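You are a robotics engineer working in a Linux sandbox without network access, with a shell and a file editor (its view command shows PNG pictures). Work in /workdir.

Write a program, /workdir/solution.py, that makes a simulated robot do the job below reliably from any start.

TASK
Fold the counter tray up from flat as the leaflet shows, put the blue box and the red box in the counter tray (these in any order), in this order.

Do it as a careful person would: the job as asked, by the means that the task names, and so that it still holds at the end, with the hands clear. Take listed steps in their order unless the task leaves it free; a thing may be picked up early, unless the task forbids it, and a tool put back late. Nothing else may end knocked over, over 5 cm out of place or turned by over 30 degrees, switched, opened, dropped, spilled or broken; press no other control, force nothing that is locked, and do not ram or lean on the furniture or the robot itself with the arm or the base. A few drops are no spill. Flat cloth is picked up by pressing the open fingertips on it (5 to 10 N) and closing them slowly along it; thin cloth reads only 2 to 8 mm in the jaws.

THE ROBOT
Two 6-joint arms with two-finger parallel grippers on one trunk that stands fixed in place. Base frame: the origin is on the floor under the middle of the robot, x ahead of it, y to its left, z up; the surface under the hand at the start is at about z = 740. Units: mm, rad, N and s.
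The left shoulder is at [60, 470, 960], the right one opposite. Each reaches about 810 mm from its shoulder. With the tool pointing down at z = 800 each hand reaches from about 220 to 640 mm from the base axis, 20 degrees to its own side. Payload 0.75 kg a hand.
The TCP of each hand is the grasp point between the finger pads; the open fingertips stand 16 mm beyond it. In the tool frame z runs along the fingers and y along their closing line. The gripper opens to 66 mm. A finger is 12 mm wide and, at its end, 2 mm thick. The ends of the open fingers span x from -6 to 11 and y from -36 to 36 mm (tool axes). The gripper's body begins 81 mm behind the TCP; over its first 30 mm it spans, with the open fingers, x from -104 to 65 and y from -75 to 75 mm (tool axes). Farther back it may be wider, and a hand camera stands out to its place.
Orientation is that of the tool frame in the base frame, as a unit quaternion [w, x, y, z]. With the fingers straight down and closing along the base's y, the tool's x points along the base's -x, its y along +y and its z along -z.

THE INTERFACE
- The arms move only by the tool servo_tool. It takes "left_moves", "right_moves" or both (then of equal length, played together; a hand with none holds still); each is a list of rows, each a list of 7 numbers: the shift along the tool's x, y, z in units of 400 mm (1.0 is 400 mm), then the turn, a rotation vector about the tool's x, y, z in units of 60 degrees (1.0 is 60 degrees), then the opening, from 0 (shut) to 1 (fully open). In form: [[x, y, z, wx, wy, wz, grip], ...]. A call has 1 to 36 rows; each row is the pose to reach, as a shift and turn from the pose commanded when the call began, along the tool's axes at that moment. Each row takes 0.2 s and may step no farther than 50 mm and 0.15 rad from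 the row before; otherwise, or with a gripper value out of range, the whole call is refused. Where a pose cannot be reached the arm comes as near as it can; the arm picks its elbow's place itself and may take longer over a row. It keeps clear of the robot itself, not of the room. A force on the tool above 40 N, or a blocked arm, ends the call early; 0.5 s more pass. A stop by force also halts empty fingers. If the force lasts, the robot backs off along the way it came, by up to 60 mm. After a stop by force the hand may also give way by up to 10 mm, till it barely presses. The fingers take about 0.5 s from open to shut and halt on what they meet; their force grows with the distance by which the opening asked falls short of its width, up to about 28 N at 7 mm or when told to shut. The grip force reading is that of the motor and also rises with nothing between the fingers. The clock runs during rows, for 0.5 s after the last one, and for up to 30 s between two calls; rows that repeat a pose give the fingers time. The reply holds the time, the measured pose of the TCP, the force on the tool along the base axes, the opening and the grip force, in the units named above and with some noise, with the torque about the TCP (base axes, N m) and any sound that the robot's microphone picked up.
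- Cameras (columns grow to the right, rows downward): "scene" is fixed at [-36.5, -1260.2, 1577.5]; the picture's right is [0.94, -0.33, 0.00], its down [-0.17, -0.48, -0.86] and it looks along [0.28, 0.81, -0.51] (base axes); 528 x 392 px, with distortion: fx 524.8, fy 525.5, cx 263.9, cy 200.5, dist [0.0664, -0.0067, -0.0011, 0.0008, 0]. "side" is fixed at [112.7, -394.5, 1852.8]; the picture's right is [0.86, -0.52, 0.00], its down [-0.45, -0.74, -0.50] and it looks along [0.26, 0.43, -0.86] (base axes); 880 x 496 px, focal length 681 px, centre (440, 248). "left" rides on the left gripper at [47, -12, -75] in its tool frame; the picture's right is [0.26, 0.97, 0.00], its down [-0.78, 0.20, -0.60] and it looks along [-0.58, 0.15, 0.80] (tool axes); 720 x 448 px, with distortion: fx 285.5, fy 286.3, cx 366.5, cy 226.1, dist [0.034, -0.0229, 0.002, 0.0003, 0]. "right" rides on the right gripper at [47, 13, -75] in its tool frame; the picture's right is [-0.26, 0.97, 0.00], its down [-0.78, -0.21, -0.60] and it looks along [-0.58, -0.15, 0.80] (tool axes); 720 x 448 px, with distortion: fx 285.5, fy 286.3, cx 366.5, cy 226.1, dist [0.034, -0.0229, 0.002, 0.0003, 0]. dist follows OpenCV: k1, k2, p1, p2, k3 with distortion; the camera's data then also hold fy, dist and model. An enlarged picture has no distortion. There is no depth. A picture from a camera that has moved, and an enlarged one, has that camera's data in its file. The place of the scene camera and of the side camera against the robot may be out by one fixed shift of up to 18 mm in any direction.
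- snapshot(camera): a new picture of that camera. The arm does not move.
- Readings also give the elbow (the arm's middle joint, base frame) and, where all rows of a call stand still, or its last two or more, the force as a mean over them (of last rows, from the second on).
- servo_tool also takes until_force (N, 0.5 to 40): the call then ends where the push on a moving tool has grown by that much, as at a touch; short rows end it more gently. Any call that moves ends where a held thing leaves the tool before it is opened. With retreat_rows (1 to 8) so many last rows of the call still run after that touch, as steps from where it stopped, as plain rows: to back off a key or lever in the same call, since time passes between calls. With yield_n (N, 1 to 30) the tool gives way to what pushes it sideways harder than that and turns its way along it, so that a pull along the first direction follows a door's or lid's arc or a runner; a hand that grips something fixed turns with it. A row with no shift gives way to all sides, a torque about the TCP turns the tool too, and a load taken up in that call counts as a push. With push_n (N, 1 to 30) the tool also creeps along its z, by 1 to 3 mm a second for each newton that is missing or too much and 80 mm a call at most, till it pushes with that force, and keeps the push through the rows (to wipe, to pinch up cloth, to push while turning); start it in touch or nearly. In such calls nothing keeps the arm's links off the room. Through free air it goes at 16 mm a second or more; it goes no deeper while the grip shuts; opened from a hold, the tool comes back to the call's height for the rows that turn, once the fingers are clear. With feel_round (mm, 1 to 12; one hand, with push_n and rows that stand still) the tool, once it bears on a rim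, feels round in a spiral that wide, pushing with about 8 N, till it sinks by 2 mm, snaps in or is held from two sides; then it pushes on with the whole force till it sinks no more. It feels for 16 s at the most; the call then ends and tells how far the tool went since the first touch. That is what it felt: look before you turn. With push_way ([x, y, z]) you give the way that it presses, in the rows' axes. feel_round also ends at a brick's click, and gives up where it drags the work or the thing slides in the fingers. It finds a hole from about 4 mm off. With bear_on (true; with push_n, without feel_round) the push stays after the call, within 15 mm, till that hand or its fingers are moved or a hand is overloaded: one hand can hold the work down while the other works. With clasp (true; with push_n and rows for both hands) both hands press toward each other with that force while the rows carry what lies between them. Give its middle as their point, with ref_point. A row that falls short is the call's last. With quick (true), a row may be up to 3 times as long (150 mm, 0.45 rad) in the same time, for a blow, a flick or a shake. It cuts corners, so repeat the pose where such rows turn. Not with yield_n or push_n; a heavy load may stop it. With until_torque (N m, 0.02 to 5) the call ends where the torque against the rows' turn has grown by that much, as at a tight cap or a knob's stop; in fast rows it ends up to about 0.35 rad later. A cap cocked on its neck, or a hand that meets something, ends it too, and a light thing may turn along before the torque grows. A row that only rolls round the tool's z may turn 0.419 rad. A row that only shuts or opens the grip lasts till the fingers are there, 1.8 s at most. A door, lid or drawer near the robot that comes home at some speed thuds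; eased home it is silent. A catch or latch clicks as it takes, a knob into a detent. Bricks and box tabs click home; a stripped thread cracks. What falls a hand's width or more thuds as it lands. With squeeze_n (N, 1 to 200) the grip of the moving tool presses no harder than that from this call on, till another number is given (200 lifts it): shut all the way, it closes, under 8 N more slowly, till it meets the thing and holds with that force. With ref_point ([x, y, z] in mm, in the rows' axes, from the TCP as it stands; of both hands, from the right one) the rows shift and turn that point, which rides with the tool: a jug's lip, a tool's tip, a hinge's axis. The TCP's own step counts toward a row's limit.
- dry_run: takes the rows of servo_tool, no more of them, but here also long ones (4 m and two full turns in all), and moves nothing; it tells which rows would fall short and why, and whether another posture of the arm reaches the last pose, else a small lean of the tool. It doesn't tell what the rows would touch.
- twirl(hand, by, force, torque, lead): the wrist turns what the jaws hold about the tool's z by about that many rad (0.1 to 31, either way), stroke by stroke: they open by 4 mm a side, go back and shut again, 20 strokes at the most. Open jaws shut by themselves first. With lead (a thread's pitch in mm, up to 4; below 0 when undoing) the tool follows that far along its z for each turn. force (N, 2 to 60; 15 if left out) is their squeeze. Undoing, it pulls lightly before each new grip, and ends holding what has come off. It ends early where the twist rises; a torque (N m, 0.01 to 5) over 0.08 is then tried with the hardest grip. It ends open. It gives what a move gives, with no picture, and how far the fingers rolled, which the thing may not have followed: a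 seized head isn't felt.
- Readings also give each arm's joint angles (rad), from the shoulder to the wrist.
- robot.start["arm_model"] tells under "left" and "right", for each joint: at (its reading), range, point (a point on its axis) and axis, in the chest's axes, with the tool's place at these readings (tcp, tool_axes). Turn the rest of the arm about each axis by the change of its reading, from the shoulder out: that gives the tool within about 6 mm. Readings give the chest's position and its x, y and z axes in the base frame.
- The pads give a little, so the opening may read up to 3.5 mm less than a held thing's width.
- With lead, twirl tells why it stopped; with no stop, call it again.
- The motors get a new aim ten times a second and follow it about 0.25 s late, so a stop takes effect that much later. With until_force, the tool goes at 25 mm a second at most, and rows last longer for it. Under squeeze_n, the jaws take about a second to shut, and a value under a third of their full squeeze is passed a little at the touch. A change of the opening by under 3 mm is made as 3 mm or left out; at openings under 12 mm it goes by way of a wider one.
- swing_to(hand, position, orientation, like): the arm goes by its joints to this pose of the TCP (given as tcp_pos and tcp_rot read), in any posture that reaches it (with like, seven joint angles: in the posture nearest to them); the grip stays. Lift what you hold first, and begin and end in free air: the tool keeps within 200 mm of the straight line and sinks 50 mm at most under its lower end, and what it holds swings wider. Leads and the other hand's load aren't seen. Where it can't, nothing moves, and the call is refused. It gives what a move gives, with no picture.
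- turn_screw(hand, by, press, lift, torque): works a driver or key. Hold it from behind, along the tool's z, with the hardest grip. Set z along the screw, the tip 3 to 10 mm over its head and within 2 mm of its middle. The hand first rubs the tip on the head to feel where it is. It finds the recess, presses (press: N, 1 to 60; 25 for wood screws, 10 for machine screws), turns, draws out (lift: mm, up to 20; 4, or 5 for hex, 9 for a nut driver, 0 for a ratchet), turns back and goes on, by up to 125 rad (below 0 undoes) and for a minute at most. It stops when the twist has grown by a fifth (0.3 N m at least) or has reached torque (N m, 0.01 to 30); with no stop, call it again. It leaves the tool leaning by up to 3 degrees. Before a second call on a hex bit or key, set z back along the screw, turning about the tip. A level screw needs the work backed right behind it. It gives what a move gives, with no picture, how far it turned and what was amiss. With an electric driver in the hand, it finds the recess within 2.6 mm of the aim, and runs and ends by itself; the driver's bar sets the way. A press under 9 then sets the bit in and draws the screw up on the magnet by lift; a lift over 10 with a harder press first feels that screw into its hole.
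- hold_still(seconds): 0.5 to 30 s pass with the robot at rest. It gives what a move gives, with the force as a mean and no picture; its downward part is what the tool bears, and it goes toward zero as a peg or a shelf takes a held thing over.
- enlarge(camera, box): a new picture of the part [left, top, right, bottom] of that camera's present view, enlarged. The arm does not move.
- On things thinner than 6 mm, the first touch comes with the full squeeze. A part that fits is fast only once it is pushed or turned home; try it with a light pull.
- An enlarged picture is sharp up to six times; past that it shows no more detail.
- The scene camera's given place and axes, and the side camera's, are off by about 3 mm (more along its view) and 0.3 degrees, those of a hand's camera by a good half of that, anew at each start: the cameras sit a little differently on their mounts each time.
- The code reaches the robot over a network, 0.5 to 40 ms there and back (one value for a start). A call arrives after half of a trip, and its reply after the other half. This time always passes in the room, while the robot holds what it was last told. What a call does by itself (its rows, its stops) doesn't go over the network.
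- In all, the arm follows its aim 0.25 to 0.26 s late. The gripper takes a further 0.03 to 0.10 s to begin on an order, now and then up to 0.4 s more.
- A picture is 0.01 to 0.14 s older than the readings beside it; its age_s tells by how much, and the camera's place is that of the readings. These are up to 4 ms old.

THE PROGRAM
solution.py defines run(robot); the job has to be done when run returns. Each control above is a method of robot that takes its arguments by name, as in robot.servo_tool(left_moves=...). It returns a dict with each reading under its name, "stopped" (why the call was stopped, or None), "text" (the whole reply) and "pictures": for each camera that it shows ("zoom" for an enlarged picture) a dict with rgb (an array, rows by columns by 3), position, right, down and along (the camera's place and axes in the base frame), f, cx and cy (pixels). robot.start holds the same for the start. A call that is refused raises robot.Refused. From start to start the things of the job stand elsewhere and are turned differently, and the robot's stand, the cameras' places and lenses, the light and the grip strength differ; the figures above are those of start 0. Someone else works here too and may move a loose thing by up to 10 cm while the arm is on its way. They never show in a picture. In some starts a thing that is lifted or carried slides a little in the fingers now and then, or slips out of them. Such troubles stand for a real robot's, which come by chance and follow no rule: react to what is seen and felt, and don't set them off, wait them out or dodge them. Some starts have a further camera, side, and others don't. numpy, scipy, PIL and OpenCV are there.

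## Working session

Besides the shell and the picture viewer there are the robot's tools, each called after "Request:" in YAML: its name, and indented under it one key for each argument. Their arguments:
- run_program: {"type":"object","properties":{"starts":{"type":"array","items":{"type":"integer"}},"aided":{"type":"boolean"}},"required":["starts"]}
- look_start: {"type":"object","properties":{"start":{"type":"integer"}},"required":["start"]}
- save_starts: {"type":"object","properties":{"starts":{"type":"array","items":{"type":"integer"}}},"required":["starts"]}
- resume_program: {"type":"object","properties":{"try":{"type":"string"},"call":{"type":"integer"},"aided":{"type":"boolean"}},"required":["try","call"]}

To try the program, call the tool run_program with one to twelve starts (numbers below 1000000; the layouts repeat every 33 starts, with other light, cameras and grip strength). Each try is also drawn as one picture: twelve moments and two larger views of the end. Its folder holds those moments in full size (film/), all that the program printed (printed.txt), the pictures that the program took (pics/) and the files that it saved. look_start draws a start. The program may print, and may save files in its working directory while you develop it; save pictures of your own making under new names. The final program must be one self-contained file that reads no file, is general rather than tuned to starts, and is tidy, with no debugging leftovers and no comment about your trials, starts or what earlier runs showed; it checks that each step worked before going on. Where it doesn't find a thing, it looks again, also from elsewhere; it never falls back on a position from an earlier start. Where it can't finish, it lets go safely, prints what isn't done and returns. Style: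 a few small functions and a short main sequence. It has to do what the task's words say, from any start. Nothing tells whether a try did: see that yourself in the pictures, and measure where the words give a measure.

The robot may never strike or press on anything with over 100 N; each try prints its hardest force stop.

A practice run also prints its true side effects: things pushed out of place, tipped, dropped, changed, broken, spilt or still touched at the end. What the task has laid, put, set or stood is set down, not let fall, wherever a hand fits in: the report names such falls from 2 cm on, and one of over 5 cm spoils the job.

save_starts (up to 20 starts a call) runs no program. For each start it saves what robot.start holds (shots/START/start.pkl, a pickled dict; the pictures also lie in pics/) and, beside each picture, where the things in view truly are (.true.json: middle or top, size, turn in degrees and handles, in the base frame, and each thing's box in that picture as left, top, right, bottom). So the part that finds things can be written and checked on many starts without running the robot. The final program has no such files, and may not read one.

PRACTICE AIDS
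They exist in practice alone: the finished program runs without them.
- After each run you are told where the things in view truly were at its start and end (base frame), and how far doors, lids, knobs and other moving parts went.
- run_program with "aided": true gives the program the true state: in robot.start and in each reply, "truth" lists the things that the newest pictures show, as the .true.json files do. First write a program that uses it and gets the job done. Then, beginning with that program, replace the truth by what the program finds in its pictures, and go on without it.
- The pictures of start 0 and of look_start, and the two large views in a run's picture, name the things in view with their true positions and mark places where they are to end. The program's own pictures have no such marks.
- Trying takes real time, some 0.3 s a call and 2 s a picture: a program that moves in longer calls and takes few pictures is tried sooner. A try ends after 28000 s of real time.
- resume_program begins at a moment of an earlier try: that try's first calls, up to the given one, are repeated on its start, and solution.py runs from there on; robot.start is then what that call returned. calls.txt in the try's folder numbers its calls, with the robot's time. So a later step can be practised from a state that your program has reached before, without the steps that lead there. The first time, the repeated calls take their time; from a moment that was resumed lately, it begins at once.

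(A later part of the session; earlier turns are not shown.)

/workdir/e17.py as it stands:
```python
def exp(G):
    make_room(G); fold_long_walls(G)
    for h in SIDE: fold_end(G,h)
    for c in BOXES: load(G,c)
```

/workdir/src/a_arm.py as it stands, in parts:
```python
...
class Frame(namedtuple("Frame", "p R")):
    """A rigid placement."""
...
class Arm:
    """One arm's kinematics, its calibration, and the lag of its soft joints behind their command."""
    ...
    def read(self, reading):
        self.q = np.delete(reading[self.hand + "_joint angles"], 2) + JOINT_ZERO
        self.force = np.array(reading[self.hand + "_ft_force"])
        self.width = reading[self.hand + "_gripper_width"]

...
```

```bash
cd /workdir && cat src/c_fold.py; cat src/e17.py; cat src/dbg.py; cat mk.sh rs.sh last.sh lg.py off.py
```

```text
# ---------------------------------------------------------------- looking

def survey(rig):
    """Views of the whole table from both hands."""
    views = []
    for x, y, z, heading, dip in ((300, 250, 300, 0, 97), (330, 260, 300, -10, 70), (430, 270, 250, -80, 80)):
        rig.travel({hand: [Pose(vec(x, y * side, z), facing(heading * side, dip))] for hand, side in SIDE.items()}, frame=BASE)
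        views += [rig.look(hand) for hand in SIDE]
    return views


def find_all(rig):
    """Finds the flat blank and the boxes, and calibrates the arms roughly. Returns the views."""
    views = survey(rig)
    scene = rig.look("scene")
    rig.tray = find(views + [scene], "tray", [rig.tray])
    calibrate(rig, views)
    for colour in BOXES:
        rig.boxes[colour] = find(views + [scene], colour, LYING[:1])
    check(rig, 'found')  # DBG
    return views + [scene]


def calibrate_closely(rig):
    views = []
    for x, y, z, heading, dip, roll in ((-60, 230, 170, -70, 95, 0), (60, 200, 120, -115, 75, 0), (-20, 120, 150, -90, 55, -110),
                                        (-90, 150, 130, -40, 80, 0), (0, 200, 100, -90, 60, -40), (0, 170, 200, -80, 90, 0)):
        rig.travel({hand: [Pose(vec(x, y * side, z), facing(heading * side, dip, roll * side))] for hand, side in SIDE.items()})
        views += [rig.look(hand) for hand in SIDE]
    sightings = calibrate(rig, views)
    check(rig, 'calibrated')  # DBG
    if min(map(sightings.count, SIDE)) < 3:
        raise Failed("the hand cameras see too little of the blank")


def locate(rig, hands=SIDE, guesses=({},)):
    """Looks where the tray now lies, and which of some guesses at the creases that were last moved is nearest."""
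    over = on_table(np.clip(rig.tray["x"], 330, 420), np.clip(rig.tray["y"], -110, 110), 0)
    rig.travel({hand: [Pose(vec(0, 170 * SIDE[hand], 200), facing(-80 * SIDE[hand], 90))] for hand in hands}, frame=over)
    views = [rig.look(hand) for hand in hands]
    shapes = [{**rig.tray, **guess} for guess in guesses]
    spread = {"x": 10, "y": 10, "yaw": 4, **{crease: 3 for crease in CREASES if rig.tray[crease]}, **dict.fromkeys(guesses[0], 15)}
    tray = min((match(views, "tray", shape, spread) for shape in shapes), key=lambda tray: misfit(views, "tray", tray))
    if misfit(views, "tray", tray) > 0.06:
        print('lost', misfit(views, "tray", tray))  # DBG
        if len(hands) < 2:
            raise Failed("the tray isn't as it was expected")
        views += survey(rig)
        tray = match(views, "tray", find(views + [rig.look("scene")], "tray", shapes), spread)
    rig.tray = tray
    check(rig, 'm%.3f' % misfit(views, "tray", tray))  # DBG


def locate_box(rig, colour, hand):
    """Looks for a box under a hand and, if it isn't there, all over the table."""
    views = [rig.look(hand)]
    box = match(views, colour, rig.boxes[colour], {"x": 30, "y": 30, "yaw": 30}, 600)
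    print('box m%.3f' % misfit(views, colour, box))  # DBG
    if misfit(views, colour, box) > 0.2:
        box = find(views + survey(rig) + [rig.look("scene")], colour, LYING)
    rig.boxes[colour] = box
    check(rig, colour)  # DBG


# ---------------------------------------------------------------- boxes

def grasp_for(rig, box):
    """A hand, and its pose in the box's frame, that can grip a box by its long sides."""
    for dip, hand in product((90, 78, 65), sorted(SIDE, key=lambda hand: -SIDE[hand] * (box["y"] - 80))):
        inward = turn(Z, -30 * SIDE[hand]) @ X
        for heading in sorted((0, 180), key=lambda heading: -turn(Z, box["yaw"] + heading)[:, 0] @ inward):
            grasp = Pose((box["size"][2] - 17) * Z, facing(heading, dip))
            if rig.arms[hand].can_reach(place_of(box) @ grasp) and rig.arms[hand].can_reach(place_of(box) @ grasp.plus(110 * Z)):
                return hand, grasp
    raise Failed("the box is out of reach")


def pick(rig, colour):
    """Grips a box, once it is seen to lie right under the hand."""
    for _ in range(4):
        hand, grasp = grasp_for(rig, rig.boxes[colour])
        expected = place_of(rig.boxes[colour])
        rig.travel({OTHER[hand]: [Pose(vec(300, -300 * SIDE[hand], 260), facing(30 * SIDE[hand], 90))],
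                    hand: [Pose(*BASE.inverse() @ expected @ grasp.plus(110 * Z))]}, frame=BASE)
        locate_box(rig, colour, hand)
        if expected.steps_to(place_of(rig.boxes[colour]), 20, 0.3) == 1:
            break
    else:
        raise Failed(f"the {colour} box is never where it was last seen")
    frame, low = place_of(rig.boxes[colour]), grasp.plus(rig.boxes[colour]["z"] * Z)
    rig.travel({hand: [low.plus(40 * Z)]}, frame=frame)
    rig.move({hand: [low]}, 15, frame=frame)
    if rig.arms[hand].lagging() < 9:
        rig.move({hand: [low.opened(0)]}, wait=3, frame=frame, squeeze_n=14)
        show(rig, hand, 'grip %.1f' % rig.robot.last[hand + '_grip_force'])  # DBG
        if abs(rig.arms[hand].width - rig.boxes[colour]["size"][1]) < 6:
            return hand, grasp.opened(0)
    raise Failed(f"the fingers missed the {colour} box")


def put(rig, colour, hand, grasp, goal, floor, lift):
    """Carries a gripped box, no higher than needed, and sets it down at a goal."""
    box = rig.boxes[colour]
    goal = goal @ Frame(0 * Z, turn(Z, 180 * (grasp.R[1, 1] < 0)))
    told = rig.move({hand: [grasp.plus(lift * Z)]}, 12, frame=place_of(box))
    show(rig, hand, 'lifted')  # DBG
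    told += rig.move({hand: [grasp.plus(lift * Z)]}, 20, frame=goal)
    held = "left the tool" not in told and abs(rig.arms[hand].width - box["size"][1]) < 6
    if held:
        rig.settle(hand, 1.5)
        down = grasp.plus(floor * Z)
        rig.move({hand: [down, down.pushing(-2 * Z)]}, 10, 1, goal)
        show(rig, hand, 'down')  # DBG
        rig.move({hand: [down.opened(box["size"][1] + 7).plus(z * Z) for z in (0, 0, 0, 10, 50)]}, 12, frame=goal, squeeze_n=200)
        box.update(x=goal.p[0], y=goal.p[1], z=floor, yaw=np.degrees(to_rotvec(goal.R)[2]))
    rig.move({hand: [grasp.plus(130 * Z).opened(OPEN)]}, wait=1, frame=goal, squeeze_n=200)
    locate_box(rig, colour, hand)


# ---------------------------------------------------------------- making room

def work_place(views):
    """Where both hands can fold the tray, with its floor on the table and room behind it."""
    def room(x):
        return bare(views, vec(*product((x - 105, x - 95, x - 85, x + 180, x + 190), range(-250, 251, 20), [TABLE]))).sum()

    return on_table(max((372, 362, 382, 392), key=room), 10, 0)


def clearance(points, start, goal):
    """How far points lie from the blank on its way to the goal, and from the hands as they fold it there."""
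    zones = [(start.toward(goal, part), half) for part in np.linspace(0.1, 1, 10) for half in ((122, 147), (62, 214))]
    zones += [(goal, (150, 150)), (goal.nudged(15 * X, 0 * Z), (60, 360))]
    return np.min([np.linalg.norm(np.maximum(np.abs(frame.inverse().point(points)[..., :2]) - half, 0), axis=-1)
                   for frame, half in zones], 0)


def park(rig, colour, views, goal):
    """Moves a box to a clear spot, if it is in the way."""
    box = place_of(rig.boxes[colour])
    if clearance(box.point(vec(*product((-0.5, 0, 0.5), repeat=3)) * BOX), rig.frame, goal).min() > 15:
        return False
    hand, grasp = pick(rig, colour)
    taken = ~bare(views, GRID) & (np.linalg.norm(GRID - box.p, axis=-1) > 75) & (clearance(GRID, rig.frame, rig.frame) > 10)
    room = 5 * cv2.distanceTransform(cv2.medianBlur(np.uint8(~taken), 3), cv2.DIST_L2, 3)
    reach = GRID - rig.arms[hand].shoulder
    usable = (clearance(GRID, rig.frame, goal) > 80) & (abs(np.hypot(reach[..., 0], reach[..., 1]) - 410) < 130)
    best = np.unravel_index((1000 * usable + np.minimum(room, 125) - 0.2 * np.linalg.norm(GRID - box.p, axis=-1)).argmax(), room.shape)
    print('park', colour, GRID[best], room[best]); cv2.imwrite('room_%s.png' % colour, room * (1 + usable))  # DBG
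    put(rig, colour, hand, grasp, on_table(*GRID[best][:2], np.degrees(np.arctan2(*reach[best][1::-1]))), 0, 20)
    return True


def slide(rig, goal):
    """Slides the blank toward a goal under the fingertips: of both hands or, without turning it, of the one that reaches."""
    way = rig.frame.inverse() @ goal
    way = STILL.toward(way, 1 / STILL.steps_to(way, 1000, 0.9))
    middle = {hand: fingertip(3 * Z, facing(-65 * side, 68), X, 0) for hand, side in SIDE.items()}
    touch = {hand: middle[hand].plus(100 * side * Y).swung(STILL.toward(way, -0.5).R, 0 * Z) for hand, side in SIDE.items()}
    touch = {hand: pose.swung(rig.frame.R.T, 0 * Z) for hand, pose in touch.items()}
    hands = [hand for hand in SIDE if rig.arms[hand].can_reach(rig.frame @ touch[hand])]
    if len(hands) < 2:
        touch, way = {hand: middle[hand].swung(rig.frame.R.T, 0 * Z) for hand in hands}, Frame(0.7 * way.p, np.eye(3))
    paths = {}
    for hand, pose in touch.items():
        drag = 4 * unit(way.point(pose.p) - pose.p)
        paths[hand] = [Pose(*STILL.toward(way, part) @ pose, 0, drag * (part > 0) - 9 * Z)
                       for part in np.linspace(0, 1, STILL.steps_to(way, 8, 0.05) + 1)]
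    rig.travel({hand: [pose.plus(90 * Z), pose.plus(10 * Z)] for hand, pose in touch.items()})
    rig.move({hand: [touch[hand]] + path for hand, path in paths.items()}, wait=1)
    for hand in paths: show(rig, hand, 'slid')  # DBG
    rig.move({hand: [path[-1].pushing(0 * Z).plus(z * Z) for z in (0, 15, 90)] for hand, path in paths.items()})


def make_room(rig):
    """Clears the boxes out of the way, slides the blank to the work place and calibrates the arms on it."""
    views = find_all(rig)
    goal = work_place(views)
    for _ in range(8):
        if not any([park(rig, colour, views, goal) for colour in BOXES]):
            locate(rig)
            if rig.frame.steps_to(goal, 9, 0.06) == 1:
                return calibrate_closely(rig)
            slide(rig, goal)
    raise Failed("the blank doesn't get to the work place")


# ---------------------------------------------------------------- folding

def crease_long_wall(rig, side):
    """Bends a flat long wall up a little: one fingertip pins its crease, the other lifts its free edge."""
    hand, out, axis = "left", side * X, -side * Y
    astride = fingertip(125.3 * out + 70 * Y, turn(axis, -2.3) @ facing(-90, 82 + 5 * side), out)
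    rig.travel({hand: [astride.plus(70 * Z)]})
    rig.travel({hand: [astride.plus(8 * Z)]})
    rig.move({hand: [astride, astride.pushing(-13 * Z - 3 * out)]}, wait=2)
    pinch = Pose(np.r_[rig.tips(hand).p[:2], astride.p[2]], astride.R, 44, -17 * Z - 3 * out)

    def lifted(degrees):
        return pinch.swung(turn(axis, degrees), np.r_[pinch.p[:2], 3] - 31 * out)

    for angles, press, step, squeeze in ((np.r_[0, 0:4:0.5, 4:10:1.5], 1, 25, 8), (np.r_[10:39:2, 38, 38], 1, 8, 11),
                                         ((38, 32, 26, 19), 0.75, 5, 11)):
        rig.move({hand: [lifted(angle).pushing(press * pinch.push) for angle in angles]}, step, squeeze_n=squeeze)
        show(rig, hand, 'crease')  # DBG
        if rig.arms[hand].width < 50:
            break
    free = lifted(angles[-1]).opened(OPEN if rig.arms[hand].width >= 50 else 44)
    rig.move({hand: [free] + [free.pushing(0 * Z).plus(z * Z) for z in (0, 10, 60)]}, squeeze_n=200)
    locate(rig, guesses=[{("wall", side): 12}])


def raise_long_wall(rig, side):
    """Folds a creased long wall well past upright and holds it there, as it springs back a long way."""
    hand, holder, out, axis = "left", "right", side * X, -side * Y
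    R = turn(axis, -15) @ facing(-90, 70 - 8 * side)

    def at(angle, effort=1):
        along = turn(axis, angle) @ out
        tip = 64 * out + vec(0, 55, 1.5) + 57 * along - 12 * turn(axis, max(angle, 70)) @ out
        return fingertip(tip, R, out).pushing(effort * (0.035 * angle * np.cross(axis, along) - along * np.clip((70 - angle) / 8, 0, 3)))

    start = max(17, rig.tray["wall", side] - 10)
    hold = fingertip(vec(0, -65, 3) - 12 * out, facing(90, 55), out, 20)
    beside = at(start, 0).plus(12 * out)
    rig.travel({hand: [beside.plus(80 * Z)], holder: [hold.plus(90 * Z)]})
    rig.travel({hand: [beside], holder: [hold.plus(8 * Z)]})
    rig.move({holder: [hold, hold.pushing(-16 * Z)]})
    rig.move({hand: [at(start, 0)] + [at(angle) for angle in np.linspace(start, 139, 18)]})
    show(rig, hand, 'over')  # DBG
    rig.robot.hold_still(seconds=30)
    rig.move({hand: [at(angle, (angle - 85) / 50) for angle in (125, 110, 95)] + [at(70, 0), at(70, 0).plus(50 * Z)]}, 10)
    rig.move({holder: [hold, hold.plus(90 * Z)]})
    locate(rig, guesses=[{("wall", side): angle, ("ear", side, 1): 0, ("ear", side, -1): 0} for angle in (84, 30)])


def fold_long_walls(rig):
    for step, enough, tries in ((crease_long_wall, 11, 4), (raise_long_wall, 81, 2)):
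        for side, _ in product((1, -1), range(tries)):
            if rig.tray["wall", side] < enough:
                step(rig, side)
        if min(rig.tray["wall", 1], rig.tray["wall", -1]) < enough - 6:
            raise Failed("a long wall doesn't stay up")


def grip_far_wall(rig, hand):
    """Grips the far long wall and presses the tray down by it."""
    lean = turn(Y, 90 - rig.tray["wall", 1])
    grip = Pose(vec(64, 42 * SIDE[hand], 1.5) + lean @ (36 * Z), lean @ facing(-90 * SIDE[hand], 57), 40)
    rig.travel({hand: [grip.plus(lean @ (70 * Z))]})
    rig.travel({hand: [grip]})
    grip = grip.opened(0)
    rig.move({hand: [grip] * 3 + pressing(grip)})
    return grip


def fold_ear(rig, hand, side):
    """Swings an ear in, low down, and pinches it flat against its long wall, so that it springs back to square."""
    out, end = side * X, SIDE[hand] * Y
    up, inward = (turn(Y, -side * (rig.tray["wall", side] + more)) @ out for more in (0, 90))

    def at(angle, finger, width, effort=1):
        along, ahead = (np.cos(a) * end + np.sin(a) * inward for a in np.radians([angle, angle + 90]))
        touch = 64 * out + 87.5 * end + 1.5 * Z + 12 * up + 41 * along - 1.5 * ahead
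        R = turn(Y, 10 * side * (angle < 70)) @ facing(-90 * SIDE[hand], 62)
        width = width if finger > 0 else width - touch @ out
        middle = touch + 5 * R[:, 0] - R[:, 1] * np.sign(R[:, 1] @ out) * finger * width / 2
        return Pose(middle, R, width, effort * 0.02 * angle * ahead * (Y if finger < 0 else 1))

    beside = at(0, 1, 40).plus(18 * out)
    swing = [at(angle, 1, 25) for angle in (0, 20, 40, 60, 80, 100)] + [at(100, 1, 16), at(100, 1, 8), at(100, 1, 0), at(84, 1, 0)]
    pinch = [at(angle, -1, behind) for angle, behind in ((84, 76), (105, 74), (125, 70), (145, 68), (162, 68), (175, 68))]
    rig.travel({hand: [beside.plus(75 * Z)]})
    rig.travel({hand: [beside]})
    rig.move({hand: swing}, 7)
    rig.move({hand: pinch[:1]}, 2)
    rig.move({hand: pinch[1:]}, 5, wait=3)
    show(rig, hand, 'ear')  # DBG
    free = at(75, -1, 80, 0)
    rig.move({hand: [pose.pushing(0 * Z) for pose in pinch[::-1]] + [free, free.plus(70 * Z)]}, 8)
    locate(rig, [hand], [{("ear", side, SIDE[hand]): angle} for angle in (90, 30)])


def under_end(end, angle, reach):
    """The lower fingertip under an end's flap, which stands at this angle, so far from its foot."""
    return fingertip(vec(25, 91 * end, 1.5) + reach * end * turn(X, end * angle) @ Y, turn(X, -52 * end) @ facing(0, 90), -Z)


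def raise_end(rig, hand, grip):
    """The holder tips the tray so that the hand gets under the end's flap, then holds the floor while the hand bends it up."""
    end, holder = SIDE[hand], OTHER[hand]
    rig.travel({hand: [under_end(end, 2, 134).plus(80 * Z)]})
    rig.travel({hand: [under_end(end, 2, 134)]})
    rig.move({holder: [grip, grip.plus(28 * Z)]}, 8, wait=1)
    rig.move({hand: [under_end(end, 2, 104)]}, 10)
    free, hold = grip.opened(20), fingertip(vec(10, -45 * end, 3), facing(90 * end, 55), X, 20)
    rig.move({holder: [grip, grip, free, free]}, 8)
    rig.travel({holder: [free.plus(45 * Z), hold.plus(80 * Z), hold.plus(8 * Z)]})
    rig.move({holder: pressing(hold)})
    show(rig, holder, 'hold')  # DBG
    rig.move({hand: [under_end(end, angle, 104).pushing(turn(X, end * angle) @ Z) for angle in range(2, 70, 6)]}, 12)
    rig.move({hand: [under_end(end, *place) for place in ((50, 104), (30, 104), (20, 110), (20, 150))]}, 12)
    locate(rig, [hand], [{("outer", end): angle} for angle in (28, 0)])
    return hold


def rolling(end, outer, top, inner, reach, dip, width=OPEN):
    """With an end's three creases at these angles, one fingertip is so far along the inner wall, the other behind the outer."""
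    def along(angle):
        return turn(X, end * angle) @ Y * end

    foot, last, back = vec(0, 91 * end, 1.5), outer + top + inner, along(dip - 90)
    tip = foot + 58 * along(outer) + 6.5 * along(outer + top) + reach * along(last) + 1.5 * along(last - 90)
    width = min(width, (1.5 + (foot - tip) @ along(outer - 90)) / (back @ along(outer - 90)))
    push = (1 + (top > 0)) * along(last + 90) - 4 * (top > 80) * Z
    return Pose(tip + back * width / 2, turn(X, end * (dip - 90)) @ facing(0, 90), width, push)


def astride_end(end, width, height, lean, press):
    """The fingers on both sides of an end wall, the hand leaning outward."""
    R = turn(X, -end * lean)
    return Pose(vec(0, 92.5 * end, height) - end * width / 2 * R @ Y, R @ facing(0, 90), width, -press * Z)


def roll_end(rig, hand):
    """Rolls the inner wall over the ears. Rocking the hand lifts its tabs over the floor and then draws them into the slots."""
    end = SIDE[hand]
    over = [rolling(end, *row) for row in (
        (45, 0, 0, 28, 50, 0), (65, 0, 0, 28, 50, 0), (85, 0, 0, 28, 50, 0), (91, 18, 13, 30, 50, 0), (91, 45, 13, 30, 50),
        (90, 70, 13, 26, 55), (90, 95, 15, 22, 62), (90, 95, 40, 26, 75), (90, 95, 58, 33, 85))]
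    start = Pose(vec(0, 200 * end, 26), over[0].R, 0)
    rig.travel({hand: [start.plus(vec(0, 45 * end, 70)), start.plus(45 * end * Y), start]}, 25)
    rig.move({hand: over}, 6)
    show(rig, hand, 'rolled')  # DBG
    for rows in (((28, 22, -3, 3), (29, 16, -5, 3)), ((24, 16, -5, 0), (18, 17, -2, -1), (13, 18, 2, -1), (6, 18, 5, -1)),
                 ((6, 17, 0, 4), (6, 15, -6, 8))):
        rig.move({hand: [astride_end(end, *row) for row in rows]}, 6, wait=2)
        show(rig, hand, 'rock')  # DBG
    rig.move({hand: [astride_end(end, width, 15, -3, 6) for width in (10, 13, 16)]
              + [astride_end(end, 10, height, 0, 0).opened(30) for height in (15, 90)]})


def press_end(rig, hand):
    """Presses a rolled end wall's tabs home."""
    top = Pose(vec(0, 87 * SIDE[hand], 61), facing(-90 * SIDE[hand], 92), 40)
    rig.travel({hand: [top.plus(50 * Z), top.plus(10 * Z)]})
    rig.move({hand: [top.pushing(-force * Z) for force in (0, 8, 16, 22)]}, wait=3)
    show(rig, hand, 'pressed')  # DBG
    rig.move({hand: [top, top.plus(50 * Z)]})


def fold_end(rig, hand):
    end, holder = SIDE[hand], OTHER[hand]
    grip = grip_far_wall(rig, holder)
    locate(rig, [hand])
    for side, _ in product((1, -1), range(2)):
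        if rig.tray["ear", side, end] < 70:
            fold_ear(rig, hand, side)
    if min(rig.tray["ear", 1, end], rig.tray["ear", -1, end]) < 70:
        raise Failed("an ear doesn't stay in")
    hold = raise_end(rig, hand, grip)
    if rig.tray["outer", end] < 16:
        raise Failed("the end wall doesn't come up")
    roll_end(rig, hand)
    rig.move({holder: [hold, hold.plus(90 * Z)]})
    locate(rig, guesses=[dict(zip(product(("outer", "top", "inner"), [end]), angles)) for angles in ((90, 90, 90), (45, 45, 45))])
    if rig.tray["outer", end] < 80:
        raise Failed("the tabs don't hold")
    press_end(rig, hand)


def load(rig, colour):
    """Sets a box down in its half of the tray."""
    locate(rig)
    put(rig, colour, *pick(rig, colour), rig.frame.nudged(34 * BOXES[colour] * Y, 0 * Z), 3, 85)


import pickle,time
np.set_printoptions(suppress=True,linewidth=200,precision=1)
class Spy:
    """wraps robot: logs replies"""
    def __init__(s,robot): s.r=robot; s.start=robot.start; s.Refused=robot.Refused; s.last=dict(robot.start); s.log=[]; s.rig=None; s.T={}; s.take(robot.start)
    def take(s,r):
        if 'truth' in r: s.T.update({t['name'].replace('counter tray ',''):t for t in r['truth']})
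    def __getattr__(s,n):
        def f(**k):
            r=getattr(s.r,n)(**k); s.last.update(r); s.take(r)
            if n=='servo_tool':
                for l in r['text'].split('\n'):
                    if l and not l.startswith(('left','right','chest','time')): print('   >>',l[:200])
            s.log.append((n,{k:v for k,v in r.items() if k!='pictures'},{h:(tuple(a.command),a.goal,a.way,a.push,a.errors,a.lag.copy(),a.doubt.astype('f4'),a.opening,a.trim) for h,a in s.rig.arms.items()},tuple(s.rig.frame),dict(s.rig.tray),{c:dict(b) for c,b in s.rig.boxes.items()}))
            return r
        return f
    def save(s): pickle.dump(s.log,open('log.pkl','wb'))
def spy(robot):
    s=Spy(robot); s.rig=Rig(s); return s.rig
def true_place(G):
    t=G.robot.T['counter tray']; return vec(*t['centre'][:2],t['yaw']%180-90)
def truth(G):
    T=G.robot.T; o={}
    if 'counter tray' not in T: return o
    t=T['counter tray']; flip=np.cos(np.radians(t['yaw']-90-G.tray['yaw']))<0; L,R,N,F=('left','right','front','back') if flip else ('right','left','back','front')
    o=dict(x=t['centre'][0],y=t['centre'][1],yaw=(t['yaw']-G.tray['yaw'])%180-90+G.tray['yaw'])
    for s,a in((1,F),(-1,N)):
        o['wall',s]=T.get(a+' wall',{}).get('now')
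        for e,b in((1,L),(-1,R)):
            o['ear',s,e]=T.get(f'{b} {a} ear',{}).get('now')
            for k,n in(('outer','outer wall'),('top','wall top'),('inner','inner wall')): o[k,e]=T.get(b+' '+n,{}).get('now')
    return {k:v for k,v in o.items() if v is not None}
def check(G,tag):
    o=''
    if tag not in BOXES:
        for k,v in truth(G).items():
            d=G.tray[k]-v
            if isinstance(k,str): o+=' %.1f'%d
            elif abs(d)>(1.5 if k[0]=='wall' else 5): o+=' %s%+d'%(k[0][:2]+''.join('+-'[i<0] for i in k[1:]),round(d))
    for c,b in G.boxes.items():
        t=G.robot.T.get(c+' box')
        if t and tag in(c,'found'): o+=' %s %d,%d,%d'%(c,round(b['x']-t['centre'][0]),round(b['y']-t['centre'][1]),round((b['yaw']-t['yaw']+90)%180-90))
    print('#%d'%len(G.robot.log),tag,o)
def angles(G):
    T=G.robot.T
    if 'counter tray' not in T: return ''
    t=T['counter tray']; L,R,N,F=('left','right','front','back') if t['yaw']<0 else ('right','left','back','front')
    g=lambda n:'%d'%round(T[n]['now']) if n in T else '?'
    end=lambda e:f"{g(e+' '+N+' ear')},{g(e+' '+F+' ear')}|{g(e+' outer wall')},{g(e+' wall top')},{g(e+' inner wall')}"
    return f"N{g(N+' wall')} F{g(F+' wall')} L[{end(L)}] R[{end(R)}] @{f0(G.frame.inverse().point(t['centre']))} {t['yaw']%180-90:.0f} t{t['tilt']}"
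def f0(v): return ','.join('%d'%round(x) for x in v)
def f1(v): return ','.join('%.1f'%x for x in v)
def show(G,h,tag=''):
    a=G.arms[h]; p,R=G.tips(h); low=5*R[:,0]*np.clip(R[2,0]*10,-1,1)
    print(tag,h[0],f0(p-low-R[:,1]*a.width/2),'/',f0(p-low+R[:,1]*a.width/2),'w%.1f'%a.width,'err',f0(p-(G.frame.inverse()@a.tips(a.goal)).p),'F',f0(a.force@G.frame.R),angles(G))
def pic(G,cam='scene',at=(0,0,30),r=200):
    P=G.robot.start.setdefault('pictures',{})
    if cam not in P: P[cam]=G.robot.snapshot(camera=cam)['pictures'][cam]
    c=P[cam]; d=G.frame.point(at)-c['position']; z=d@c['along']
    u,v=c['cx']+c['f']*(d@c['right'])/z,c['cy']+c['f']*(d@c['down'])/z; k=c['f']*r/z; H,W=c['rgb'].shape[:2]
    G.robot.enlarge(camera=cam,box=[int(max(0,u-k)),int(max(0,v-k*H/W)),int(min(W,u+k)),int(min(H,v+k*H/W))])
def setcal(G,c):
    for h,a in G.arms.items(): a.errors=np.array(c[h])
def run(robot):
    G=spy(robot)
    try: exp(G)
    except Failed as e: print('FAILED',str(e)[:100])
    finally: G.robot.save()
CAL31={'left': [[-0.0079, 0.0005, -0.0001, 0.0173, -0.0442, 0.0721], [-8.9122, 0.3048, -0.184, -0.0071, 0.0037, -0.0], [-2.0449, -0.2154, -0.3782, -0.0026, 0.0018, 0.0014]], 'right': [[-0.0162, -0.0006, -0.0004, 0.04, -0.0132, 0.0125], [-4.355, -0.4958, -0.8002, 0.0078, 0.0036, 0.0], [-0.2267, 0.3077, 3.1589, 0.0016, -0.0022, -0.0013]]}
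def home(G,hands=SIDE): G.travel({h:[Pose(vec(-20,SIDE[h]*230,150),facing(-SIDE[h]*60,80))] for h in hands})
def warm(G):
    for x,y,z in((20,200,190),(-40,250,120),(10,190,130),(-20,230,150)): G.travel({h:[Pose(vec(x,s*y,z),facing(-s*(60+x),80-x/4))] for h,s in SIDE.items()})
def restore(G):
    import base64
    st,fr,G.tray,G.boxes=pickle.loads(base64.b64decode(STATE))
    for h,a in G.arms.items():
        a.command=Frame(*st[h][0])
        for k,v in zip('goal way push errors lag doubt opening trim'.split(),st[h][1:]): setattr(a,k,np.array(v,float))
        a.doubt=(a.doubt+a.doubt.T)/2
#!/bin/bash
# mk.sh experiment.py START : build solution.py for an experiment and dry-check it
cat src/a_arm.py src/b_see.py src/[c-w]_*.py src/dbg.py $1 > solution.py 2>/dev/null; python3 -m py_compile solution.py; python3 -m pyflakes solution.py 2>&1 | head
#!/bin/bash
# rs.sh experiment.py RUN CALL [OFFSET]: build solution.py for a resume, with the rig's state at that call (exp calls restore(G))
cat src/a_arm.py src/b_see.py src/[c-w]_*.py src/dbg.py $1 > solution.py
python3 - >> solution.py <<E
import pickle,base64,glob
l=pickle.load(open(glob.glob('runs/$2*')[0]+'/log.pkl','rb'))[$3-1-${4:-0}]
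print();print('STATE=%r'%base64.b64encode(pickle.dumps(l[2:6])))
E
python3 -m py_compile solution.py
#!/bin/bash
# montage of the pictures that the newest run took: last.sh cols width [pattern]
d=$(ls -dt runs/* | head -1); python3 mont.py v/a.png ${1:-4} ${2:-480} $(ls $d/pics/*${3}*.png | grep -v /000_); echo $d
"""lg.py i0 i1 [run]: both hands + truth for calls i0..i1 of the newest run"""
from off import *
exec(open('src/dbg.py').read())
d=sys.argv[3] if len(sys.argv)>3 else newest(); log=pickle.load(open(d+'/log.pkl','rb'))
class R: start=[l[1] for l in log if 'time' in l[1]][0]; Refused=None
G=spy(R)
for i,(n,r,st,fr) in enumerate(log,1):
    if 'time' not in r or not int(sys.argv[1])<=i<=int(sys.argv[2]): continue
    G.robot.take(r); G.frame=Frame(*fr); o=''
    for h,a in G.arms.items():
        a.read(r); a.errors=st[h][4]; o+=f" {h[0]} {f0(G.tips(h).p)} w{a.width:.0f} F{f0(a.force)}"
    print(i,r['time'],o,angles(G))
"""offline helpers: the program's modules + loaders"""
import glob,json,pickle,sys,os
for f in ['src/a_arm.py','src/b_see.py']+sorted(glob.glob('src/[c-w]_*.py')): exec(compile(open(f).read(),f,'exec'))
np.set_printoptions(suppress=True,linewidth=200,precision=2)
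def load(f):
    c=json.load(open(f[:-4]+'.json')); c={k:(np.array(v,float) if isinstance(v,list) else v) for k,v in c.items()}
    c['rgb']=cv2.imread(f)[:,:,::-1].copy(); return c
def start(n):
    s=pickle.load(open(f'shots/{n}/start.pkl','rb')); T={}
    for f in glob.glob(f'shots/{n}/pics/*.true.json'):
        for t in json.load(open(f))['things']: T[t['name']]=t
    return s,T
def newest(): return max(glob.glob('runs/*'),key=os.path.getmtime)
def views(d=None):
    """hand-camera views of a run, with the arm state and truth at that moment"""
    d=d or newest(); log=pickle.load(open(d+'/log.pkl','rb')); fs=[f for f in sorted(glob.glob(d+'/pics/*.png')) if '/000_' not in f]
    arms={h:Arm(h,log[0][1]) for h in SIDE}; out=[]; k=0
    for n,r,st,fr in log:
        if 'time' in r:
            for a in arms.values(): a.read(r)
        if n in('snapshot','enlarge'):
            f=fs[k]; k+=1; h=f[:-4].split('_')[-1]
            if h=='zoom': continue
            if h in arms and st[h][4].ndim==2: arms[h].errors=st[h][4]
            v=View(load(f),arms.get(h)); v.file=f; v.frame=Frame(*fr); v.T={t['name'].replace('counter tray ',''):t for t in r.get('truth',[])}; out.append(v)
    return arms,outcat: src/e17.py: No such file or directory
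```

```bash
cd /workdir && cat e17.py && python3 - <<'E'
import re
s=open('lg.py').read()
s=s.replace("for i,(n,r,st,fr) in","for i,(n,r,st,fr,tr,bx) in").replace("G.frame=Frame(*fr);","G.tray=tr;")
open('lg.py','w').write(s)
s=open('off.py').read()
s=s.replace("for n,r,st,fr in log","for i,(n,r,st,fr,tr,bx) in enumerate(log,1)").replace("v.file=f;","v.file=f; v.call=i; v.tray=tr; v.boxes=bx;")
s=s.replace("arms={h:Arm(h,log[0][1])","arms={h:Arm(h,[l[1] for l in log if 'time' in l[1]][0])")
open('off.py','w').write(s)
E
./mk.sh e17.py
```

```text
def exp(G):
    make_room(G); fold_long_walls(G)
    for h in SIDE: fold_end(G,h)
    for c in BOXES: load(G,c)
python3.13: No module named pyflakes
```

Request:
run_program:
  starts: [31]
  aided: true

```text
start 31: the program ran to its end; ended at 293 s after 107 calls; force stops 0; side effects: none; picture: runs/041_start31/film.png
truly, at the start (base frame, mm): counter tray middle [393.0, 17.0, 741.0], turned 85.0 degrees; blue box middle [496.0, 421.0, 761.0], turned 148.0 degrees; counter tray inside top [389.0, 17.0, 743.0], turned 85.0 degrees; red box middle [563.0, -255.0, 761.0], turned -28.0 degrees; long anchor bolt middle [357.0, -570.0, 798.0], turned -90.0 degrees; long anchor bolt middle [301.0, -570.0, 798.0], turned -90.0 degrees; long anchor bolt middle [413.0, -570.0, 798.0], turned -90.0 degrees; long anchor bolt middle [469.0, -570.0, 798.0], turned -90.0 degrees; long slit sleeve middle [357.0, -510.0, 786.0], turned -115.0 degrees; long slit sleeve middle [301.0, -510.0, 786.0], turned -80.0 degrees; drilled bolt holder middle [385.0, -540.0, 757.0], turned -90.0 degrees; long slit sleeve middle [413.0, -510.0, 786.0], turned -55.0 degrees; long slit sleeve middle [469.0, -510.0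, 786.0], turned -90.0 degrees; counter tray right inner wall middle [409.0, 200.0, 741.0], turned to 0.0 degrees (shut 90.0, open 0.0); counter tray right wall top middle [407.0, 169.0, 741.0], turned to 0.0 degrees (shut 90.0, open 0.0); counter tray right back ear middle [312.0, 140.0, 741.0], turned to 0.0 degrees (shut 90.0, open 0.0)
truly, at the end (base frame, mm): counter tray middle [355.0, 21.0, 741.0], turned 93.0 degrees; blue box middle [496.0, 421.0, 761.0], turned 148.0 degrees; counter tray inside top [351.0, 21.0, 743.0], turned 93.0 degrees; red box middle [563.0, -255.0, 761.0], turned -28.0 degrees; counter tray left front ear middle [430.0, -91.0, 769.0], turned to -1.0 degrees (shut 90.0, open 0.0); counter tray left inner wall middle [366.0, -163.0, 742.0], turned to -0.0 degrees (shut 90.0, open 0.0); counter tray left wall top middle [364.0, -131.0, 742.0], turned to 0.0 degrees (shut 90.0, open 0.0); counter tray right front ear middle [416.0, 141.0, 769.0], turned to -1.0 degrees (shut 90.0, open 0.0); counter tray left outer wall middle [362.0, -99.0, 742.0], turned to 0.1 degrees (shut 90.0, open 0.0); counter tray left back ear middle [271.0, -100.0, 748.0], turned to -0.0 degrees (shut 90.0, open 0.0); counter tray right wall top middle [346.0, 173.0, 742.0], turned to 0.0 degrees (shut 90.0, open 0.0); counter tray right inner wall middle [344.0, 205.0, 742.0], turned to -0.0 degrees (shut 90.0, open 0.0); counter tray right outer wall middle [348.0, 141.0, 742.0], turned to 0.0 degrees (shut 90.0, open 0.0); counter tray right back ear middle [258.0, 132.0, 748.0], turned to -0.0 degrees (shut 90.0, open 0.0); counter tray front wall middle [423.0, 25.0, 770.0], turned to 82.2 degrees (shut 90.0, open 0.0); counter tray back wall middle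 [263.0, 16.0, 749.0], turned to 14.1 degrees (shut 90.0, open 0.0)
truly, parts that move: counter tray right inner wall turns from 90 (shut) to 0 (open) degrees: 0 at the start, 0 to 0 on the way, -0 at the end; counter tray right wall top turns from 90 (shut) to 0 (open) degrees: 0 at the start, 0 to 0 on the way, 0 at the end; counter tray right back ear turns from 90 (shut) to 0 (open) degrees: 0 at the start, 0 to 0 on the way, -0 at the end; counter tray left inner wall turns from 90 (shut) to 0 (open) degrees: 0 at the start, 0 to 0 on the way, -0 at the end; counter tray left wall top turns from 90 (shut) to 0 (open) degrees: 0 at the start, 0 to 0 on the way, 0 at the end; counter tray left back ear turns from 90 (shut) to 0 (open) degrees: 0 at the start, 0 to 0 on the way, -0 at the end; counter tray right outer wall turns from 90 (shut) to 0 (open) degrees: 0 at the start, 0 to 0.3 on the way, 0 at the end; counter tray left outer wall turns from 90 (shut) to 0 (open) degrees: 0 at the start, 0 to 0.2 on the way, 0.1 at the end
find tray [0.15, 0.15, 0.18]
cal lrlrlr [0.4 0.7 0.6 0.9 0.3 0.2]
find blue [0.02, 0.02, 0.02]
find red [0.02, 0.02, 0.02]
#10 found  7.0 0.2 -0.1 blue 7,-4,-1 red 5,2,0
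#13 m0.007  5.8 0.8 -0.4
slid l -49,89,1 / -49,89,1 w0.0 err 1,1,-2 F 9,-3,2 N0 F0 L[0,0|0,0,0] R[0,0|0,0,0] @-37,-11,1 -2 t0
slid r -24,-113,0 / -24,-113,0 w0.0 err -2,-3,-3 F 8,6,3 N0 F0 L[0,0|0,0,0] R[0,0|0,0,0] @-37,-11,1 -2 t0
#19 m0.007  5.9 0.5 0.0
cal lrlrlrlrlrlr [0.7 0.6 0.2 0.5 0.7 0.6 0.4 0.6 0.5 0.6 0.9 0.8]
#37 calibrated  6.4 -1.1 0.2
crease l 59,71,3 / 122,71,10 w63.2 err -1,0,0 F 13,-9,11 N0 F9 L[0,0|0,0,0] R[0,0|0,0,0] @-6,1,1 -2 t0
crease l 62,70,3 / 97,71,27 w42.8 err -7,0,-5 F 7,-7,8 N0 F9 L[0,0|0,0,0] R[0,0|0,0,0] @-6,1,2 -1 t0
#46 m0.005  6.7 -0.4 -0.4
crease l 60,70,3 / 121,70,10 w60.8 err -2,0,1 F 11,-7,12 N0 F18 L[0,0|0,0,0] R[0,0|0,0,0] @-7,0,2 -2 t0
crease l 64,71,5 / 108,72,36 w53.6 err -2,0,0 F 9,-5,9 N0 F47 L[0,0|0,0,0] R[0,0|0,0,0] @-8,0,1 -1 t0
crease l 63,71,4 / 114,71,19 w52.8 err -3,0,0 F -7,8,17 N0 F28 L[0,0|0,0,0] R[0,0|0,0,0] @-11,1,2 -2 t0
#56 m0.004  7.3 -0.8 0.2
crease l -121,71,10 / -59,70,4 w62.0 err 1,0,1 F -10,8,20 N9 F22 L[0,0|0,0,0] R[0,0|0,0,0] @-7,1,2 -2 t0
crease l -109,71,36 / -64,70,4 w54.8 err -1,0,-1 F -10,6,22 N37 F22 L[0,0|0,0,0] R[0,0|0,0,0] @-6,1,2 -2 t0
   >> stopped in row 5 (left hand): the held thing left the tool; the commanded pose is now the measured one
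crease l -107,74,16 / -64,75,3 w44.0 err 4,4,-2 F 7,-6,1 N14 F22 L[0,0|0,0,0] R[0,0|0,0,0] @-5,2,2 -1 t0
#67 m0.004  6.6 -0.2 -0.5 wa-+3
over l -32,58,49 / 32,58,32 w66.0 err 2,3,1 F 11,-5,-1 N14 F130 L[0,0|0,0,0] R[0,0|0,0,0] @-12,5,1 2 t0
#77 m0.004  6.4 -0.8 -0.4 wa-+2
over l -31,56,51 / 33,55,34 w66.0 err 3,0,3 F 10,-4,4 N14 F137 L[0,-4|0,0,0] R[0,-4|0,0,0] @-6,1,1 3 t0
#87 m0.004  6.4 -0.2 0.2
over l -28,59,46 / 36,59,63 w66.0 err 2,4,15 F -5,6,2 N14 F82 L[0,-1|0,0,0] R[0,-1|0,0,0] @-6,2,1 3 t0
#97 m0.004  6.1 -1.0 0.3 wa-+7
over l -28,59,46 / 36,60,64 w66.0 err 2,4,15 F -5,6,2 N14 F82 L[0,-1|0,0,0] R[0,-1|0,0,0] @-6,1,1 3 t0
#107 m0.004  6.5 -0.4 0.3 wa-+4
FAILED a long wall doesn't stay up
```

```bash
cd /workdir && python3 lg.py 67 105
```

```text
68 103.8  l 96,51,99 w66 F-13,8,0 r -22,-60,96 w37 F0,2,4 N14 F22 L[0,0|0,0,0] R[0,0|0,0,0] @-7,0,1 -1 t0
69 105.1  l 95,51,18 w66 F-4,2,3 r -23,-60,14 w22 F-6,-6,6 N14 F22 L[0,0|0,0,0] R[0,0|0,0,0] @-7,0,1 -1 t0
70 106.2  l 96,50,18 w66 F-3,2,3 r -21,-60,8 w22 F-5,-7,25 N14 F22 L[0,0|0,0,0] R[0,0|0,0,0] @-6,1,1 -1 t0
71 110.6  l 1,53,43 w66 F11,-5,-1 r -24,-59,7 w22 F-6,-6,21 N14 F130 L[0,0|0,0,0] R[0,0|0,0,0] @-12,5,1 2 t0
72 141.1  l -1,52,45 w66 F4,1,-1 r -23,-58,7 w22 F-5,-6,23 N14 F131 L[0,0|0,0,0] R[0,0|0,0,0] @-12,6,1 3 t0
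73 144.4  l 48,51,104 w66 F-2,1,-6 r -23,-58,7 w22 F-5,-5,23 N14 F78 L[0,0|0,0,0] R[0,0|0,0,0] @-12,6,1 3 t0
74 146.0  l 48,50,105 w66 F-2,0,-5 r -23,-60,96 w22 F-2,0,-6 N14 F78 L[0,0|0,0,0] R[0,0|0,0,0] @-12,5,1 3 t0
75 147.9  l -4,171,201 w66 F6,-6,-1 r 4,-170,199 w66 F-6,-7,-3 N14 F78 L[0,0|0,0,0] R[0,0|0,0,0] @-12,5,1 3 t0
78 151.8  l 63,50,136 w66 F-10,6,1 r -22,-61,97 w39 F2,2,3 N14 F78 L[0,0|0,0,0] R[0,0|0,0,0] @-6,1,1 3 t0
79 153.3  l 62,52,54 w66 F3,-2,3 r -22,-61,15 w21 F-4,-4,4 N14 F78 L[0,0|0,0,0] R[0,0|0,0,0] @-6,1,1 3 t0
80 154.3  l 62,52,54 w66 F2,-1,3 r -21,-61,7 w21 F-7,-8,24 N14 F78 L[0,0|0,0,0] R[0,0|0,0,0] @-6,1,1 3 t0
81 158.6  l 1,51,45 w66 F10,-3,4 r -22,-61,7 w21 F-7,-9,24 N14 F137 L[0,-4|0,0,0] R[0,-4|0,0,0] @-6,1,1 3 t0
82 189.2  l 0,52,44 w66 F5,1,3 r -21,-60,8 w21 F-4,-7,24 N14 F138 L[0,-7|0,0,0] R[0,-7|0,0,0] @-7,2,1 3 t0
83 192.3  l 48,50,104 w66 F-1,0,-5 r -22,-60,7 w21 F-4,-6,24 N14 F82 L[0,-1|0,0,0] R[0,-1|0,0,0] @-7,2,1 3 t0
84 193.8  l 48,50,106 w66 F0,1,-6 r -23,-60,95 w21 F-1,-1,-7 N14 F82 L[0,-1|0,0,0] R[0,-1|0,0,0] @-6,2,1 3 t0
85 195.8  l 7,171,200 w66 F8,-7,0 r -8,-169,200 w66 F-4,-2,-5 N14 F82 L[0,-1|0,0,0] R[0,-1|0,0,0] @-6,2,1 3 t0
88 201.1  l -95,50,97 w66 F1,-1,4 r 25,-60,96 w21 F-5,-6,2 N14 F82 L[0,-1|0,0,0] R[0,-1|0,0,0] @-6,1,1 3 t0
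89 202.2  l -95,50,36 w66 F2,-2,3 r 23,-62,14 w21 F-5,-5,4 N14 F82 L[0,-1|0,0,0] R[0,-1|0,0,0] @-6,1,1 3 t0
90 203.1  l -95,50,35 w66 F1,-2,4 r 24,-62,8 w21 F-8,-10,23 N14 F82 L[0,-1|0,0,0] R[0,-1|0,0,0] @-6,1,1 3 t0
91 207.4  l 4,54,56 w66 F-5,6,2 r 23,-62,7 w21 F-8,-11,26 N14 F82 L[0,-1|0,0,0] R[0,-1|0,0,0] @-6,2,1 3 t0
92 238.0  l 6,52,55 w66 F-1,2,1 r 24,-60,7 w21 F-4,-6,24 N14 F82 L[0,-1|0,0,0] R[0,-1|0,0,0] @-5,3,1 3 t0
93 241.1  l -48,49,121 w66 F0,0,-5 r 24,-60,7 w21 F-4,-6,24 N14 F82 L[0,-1|0,0,0] R[0,-1|0,0,0] @-5,3,1 3 t0
94 242.6  l -48,48,123 w66 F0,1,-4 r 21,-62,93 w21 F-2,-1,-6 N14 F82 L[0,-1|0,0,0] R[0,-1|0,0,0] @-5,3,1 3 t0
95 244.6  l 10,169,219 w66 F-2,1,-5 r -9,-169,200 w66 F1,-1,-6 N14 F82 L[0,-1|0,0,0] R[0,-1|0,0,0] @-5,3,1 3 t0
98 248.9  l -94,49,117 w66 F1,-1,4 r 22,-60,96 w33 F-6,-5,2 N14 F82 L[0,-1|0,0,0] R[0,-1|0,0,0] @-6,1,1 3 t0
99 250.2  l -95,49,37 w66 F0,-2,3 r 21,-61,14 w21 F-7,-6,4 N14 F82 L[0,-1|0,0,0] R[0,-1|0,0,0] @-6,1,1 3 t0
100 251.2  l -95,50,37 w66 F0,-2,3 r 21,-60,7 w21 F-10,-11,24 N14 F82 L[0,-1|0,0,0] R[0,-1|0,0,0] @-6,1,1 3 t0
101 255.5  l 4,55,56 w66 F-5,6,2 r 22,-60,8 w21 F-10,-10,26 N14 F82 L[0,-1|0,0,0] R[0,-1|0,0,0] @-6,1,1 3 t0
102 286.0  l 5,51,55 w66 F-1,2,2 r 22,-59,7 w21 F-5,-7,24 N14 F82 L[0,-1|0,0,0] R[0,-1|0,0,0] @-5,2,1 3 t0
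103 289.3  l -48,50,121 w66 F0,2,-5 r 22,-59,7 w21 F-5,-6,25 N14 F82 L[0,-1|0,0,0] R[0,-1|0,0,0] @-5,2,1 3 t0
104 290.9  l -48,49,121 w66 F0,0,-5 r 20,-61,94 w21 F-2,-1,-6 N14 F82 L[0,-1|0,0,0] R[0,-1|0,0,0] @-5,2,1 3 t0
105 292.8  l 9,169,219 w66 F-1,0,-5 r -10,-170,201 w66 F0,-2,-6 N14 F82 L[0,-1|0,0,0] R[0,-1|0,0,0] @-5,2,1 3 t0
```

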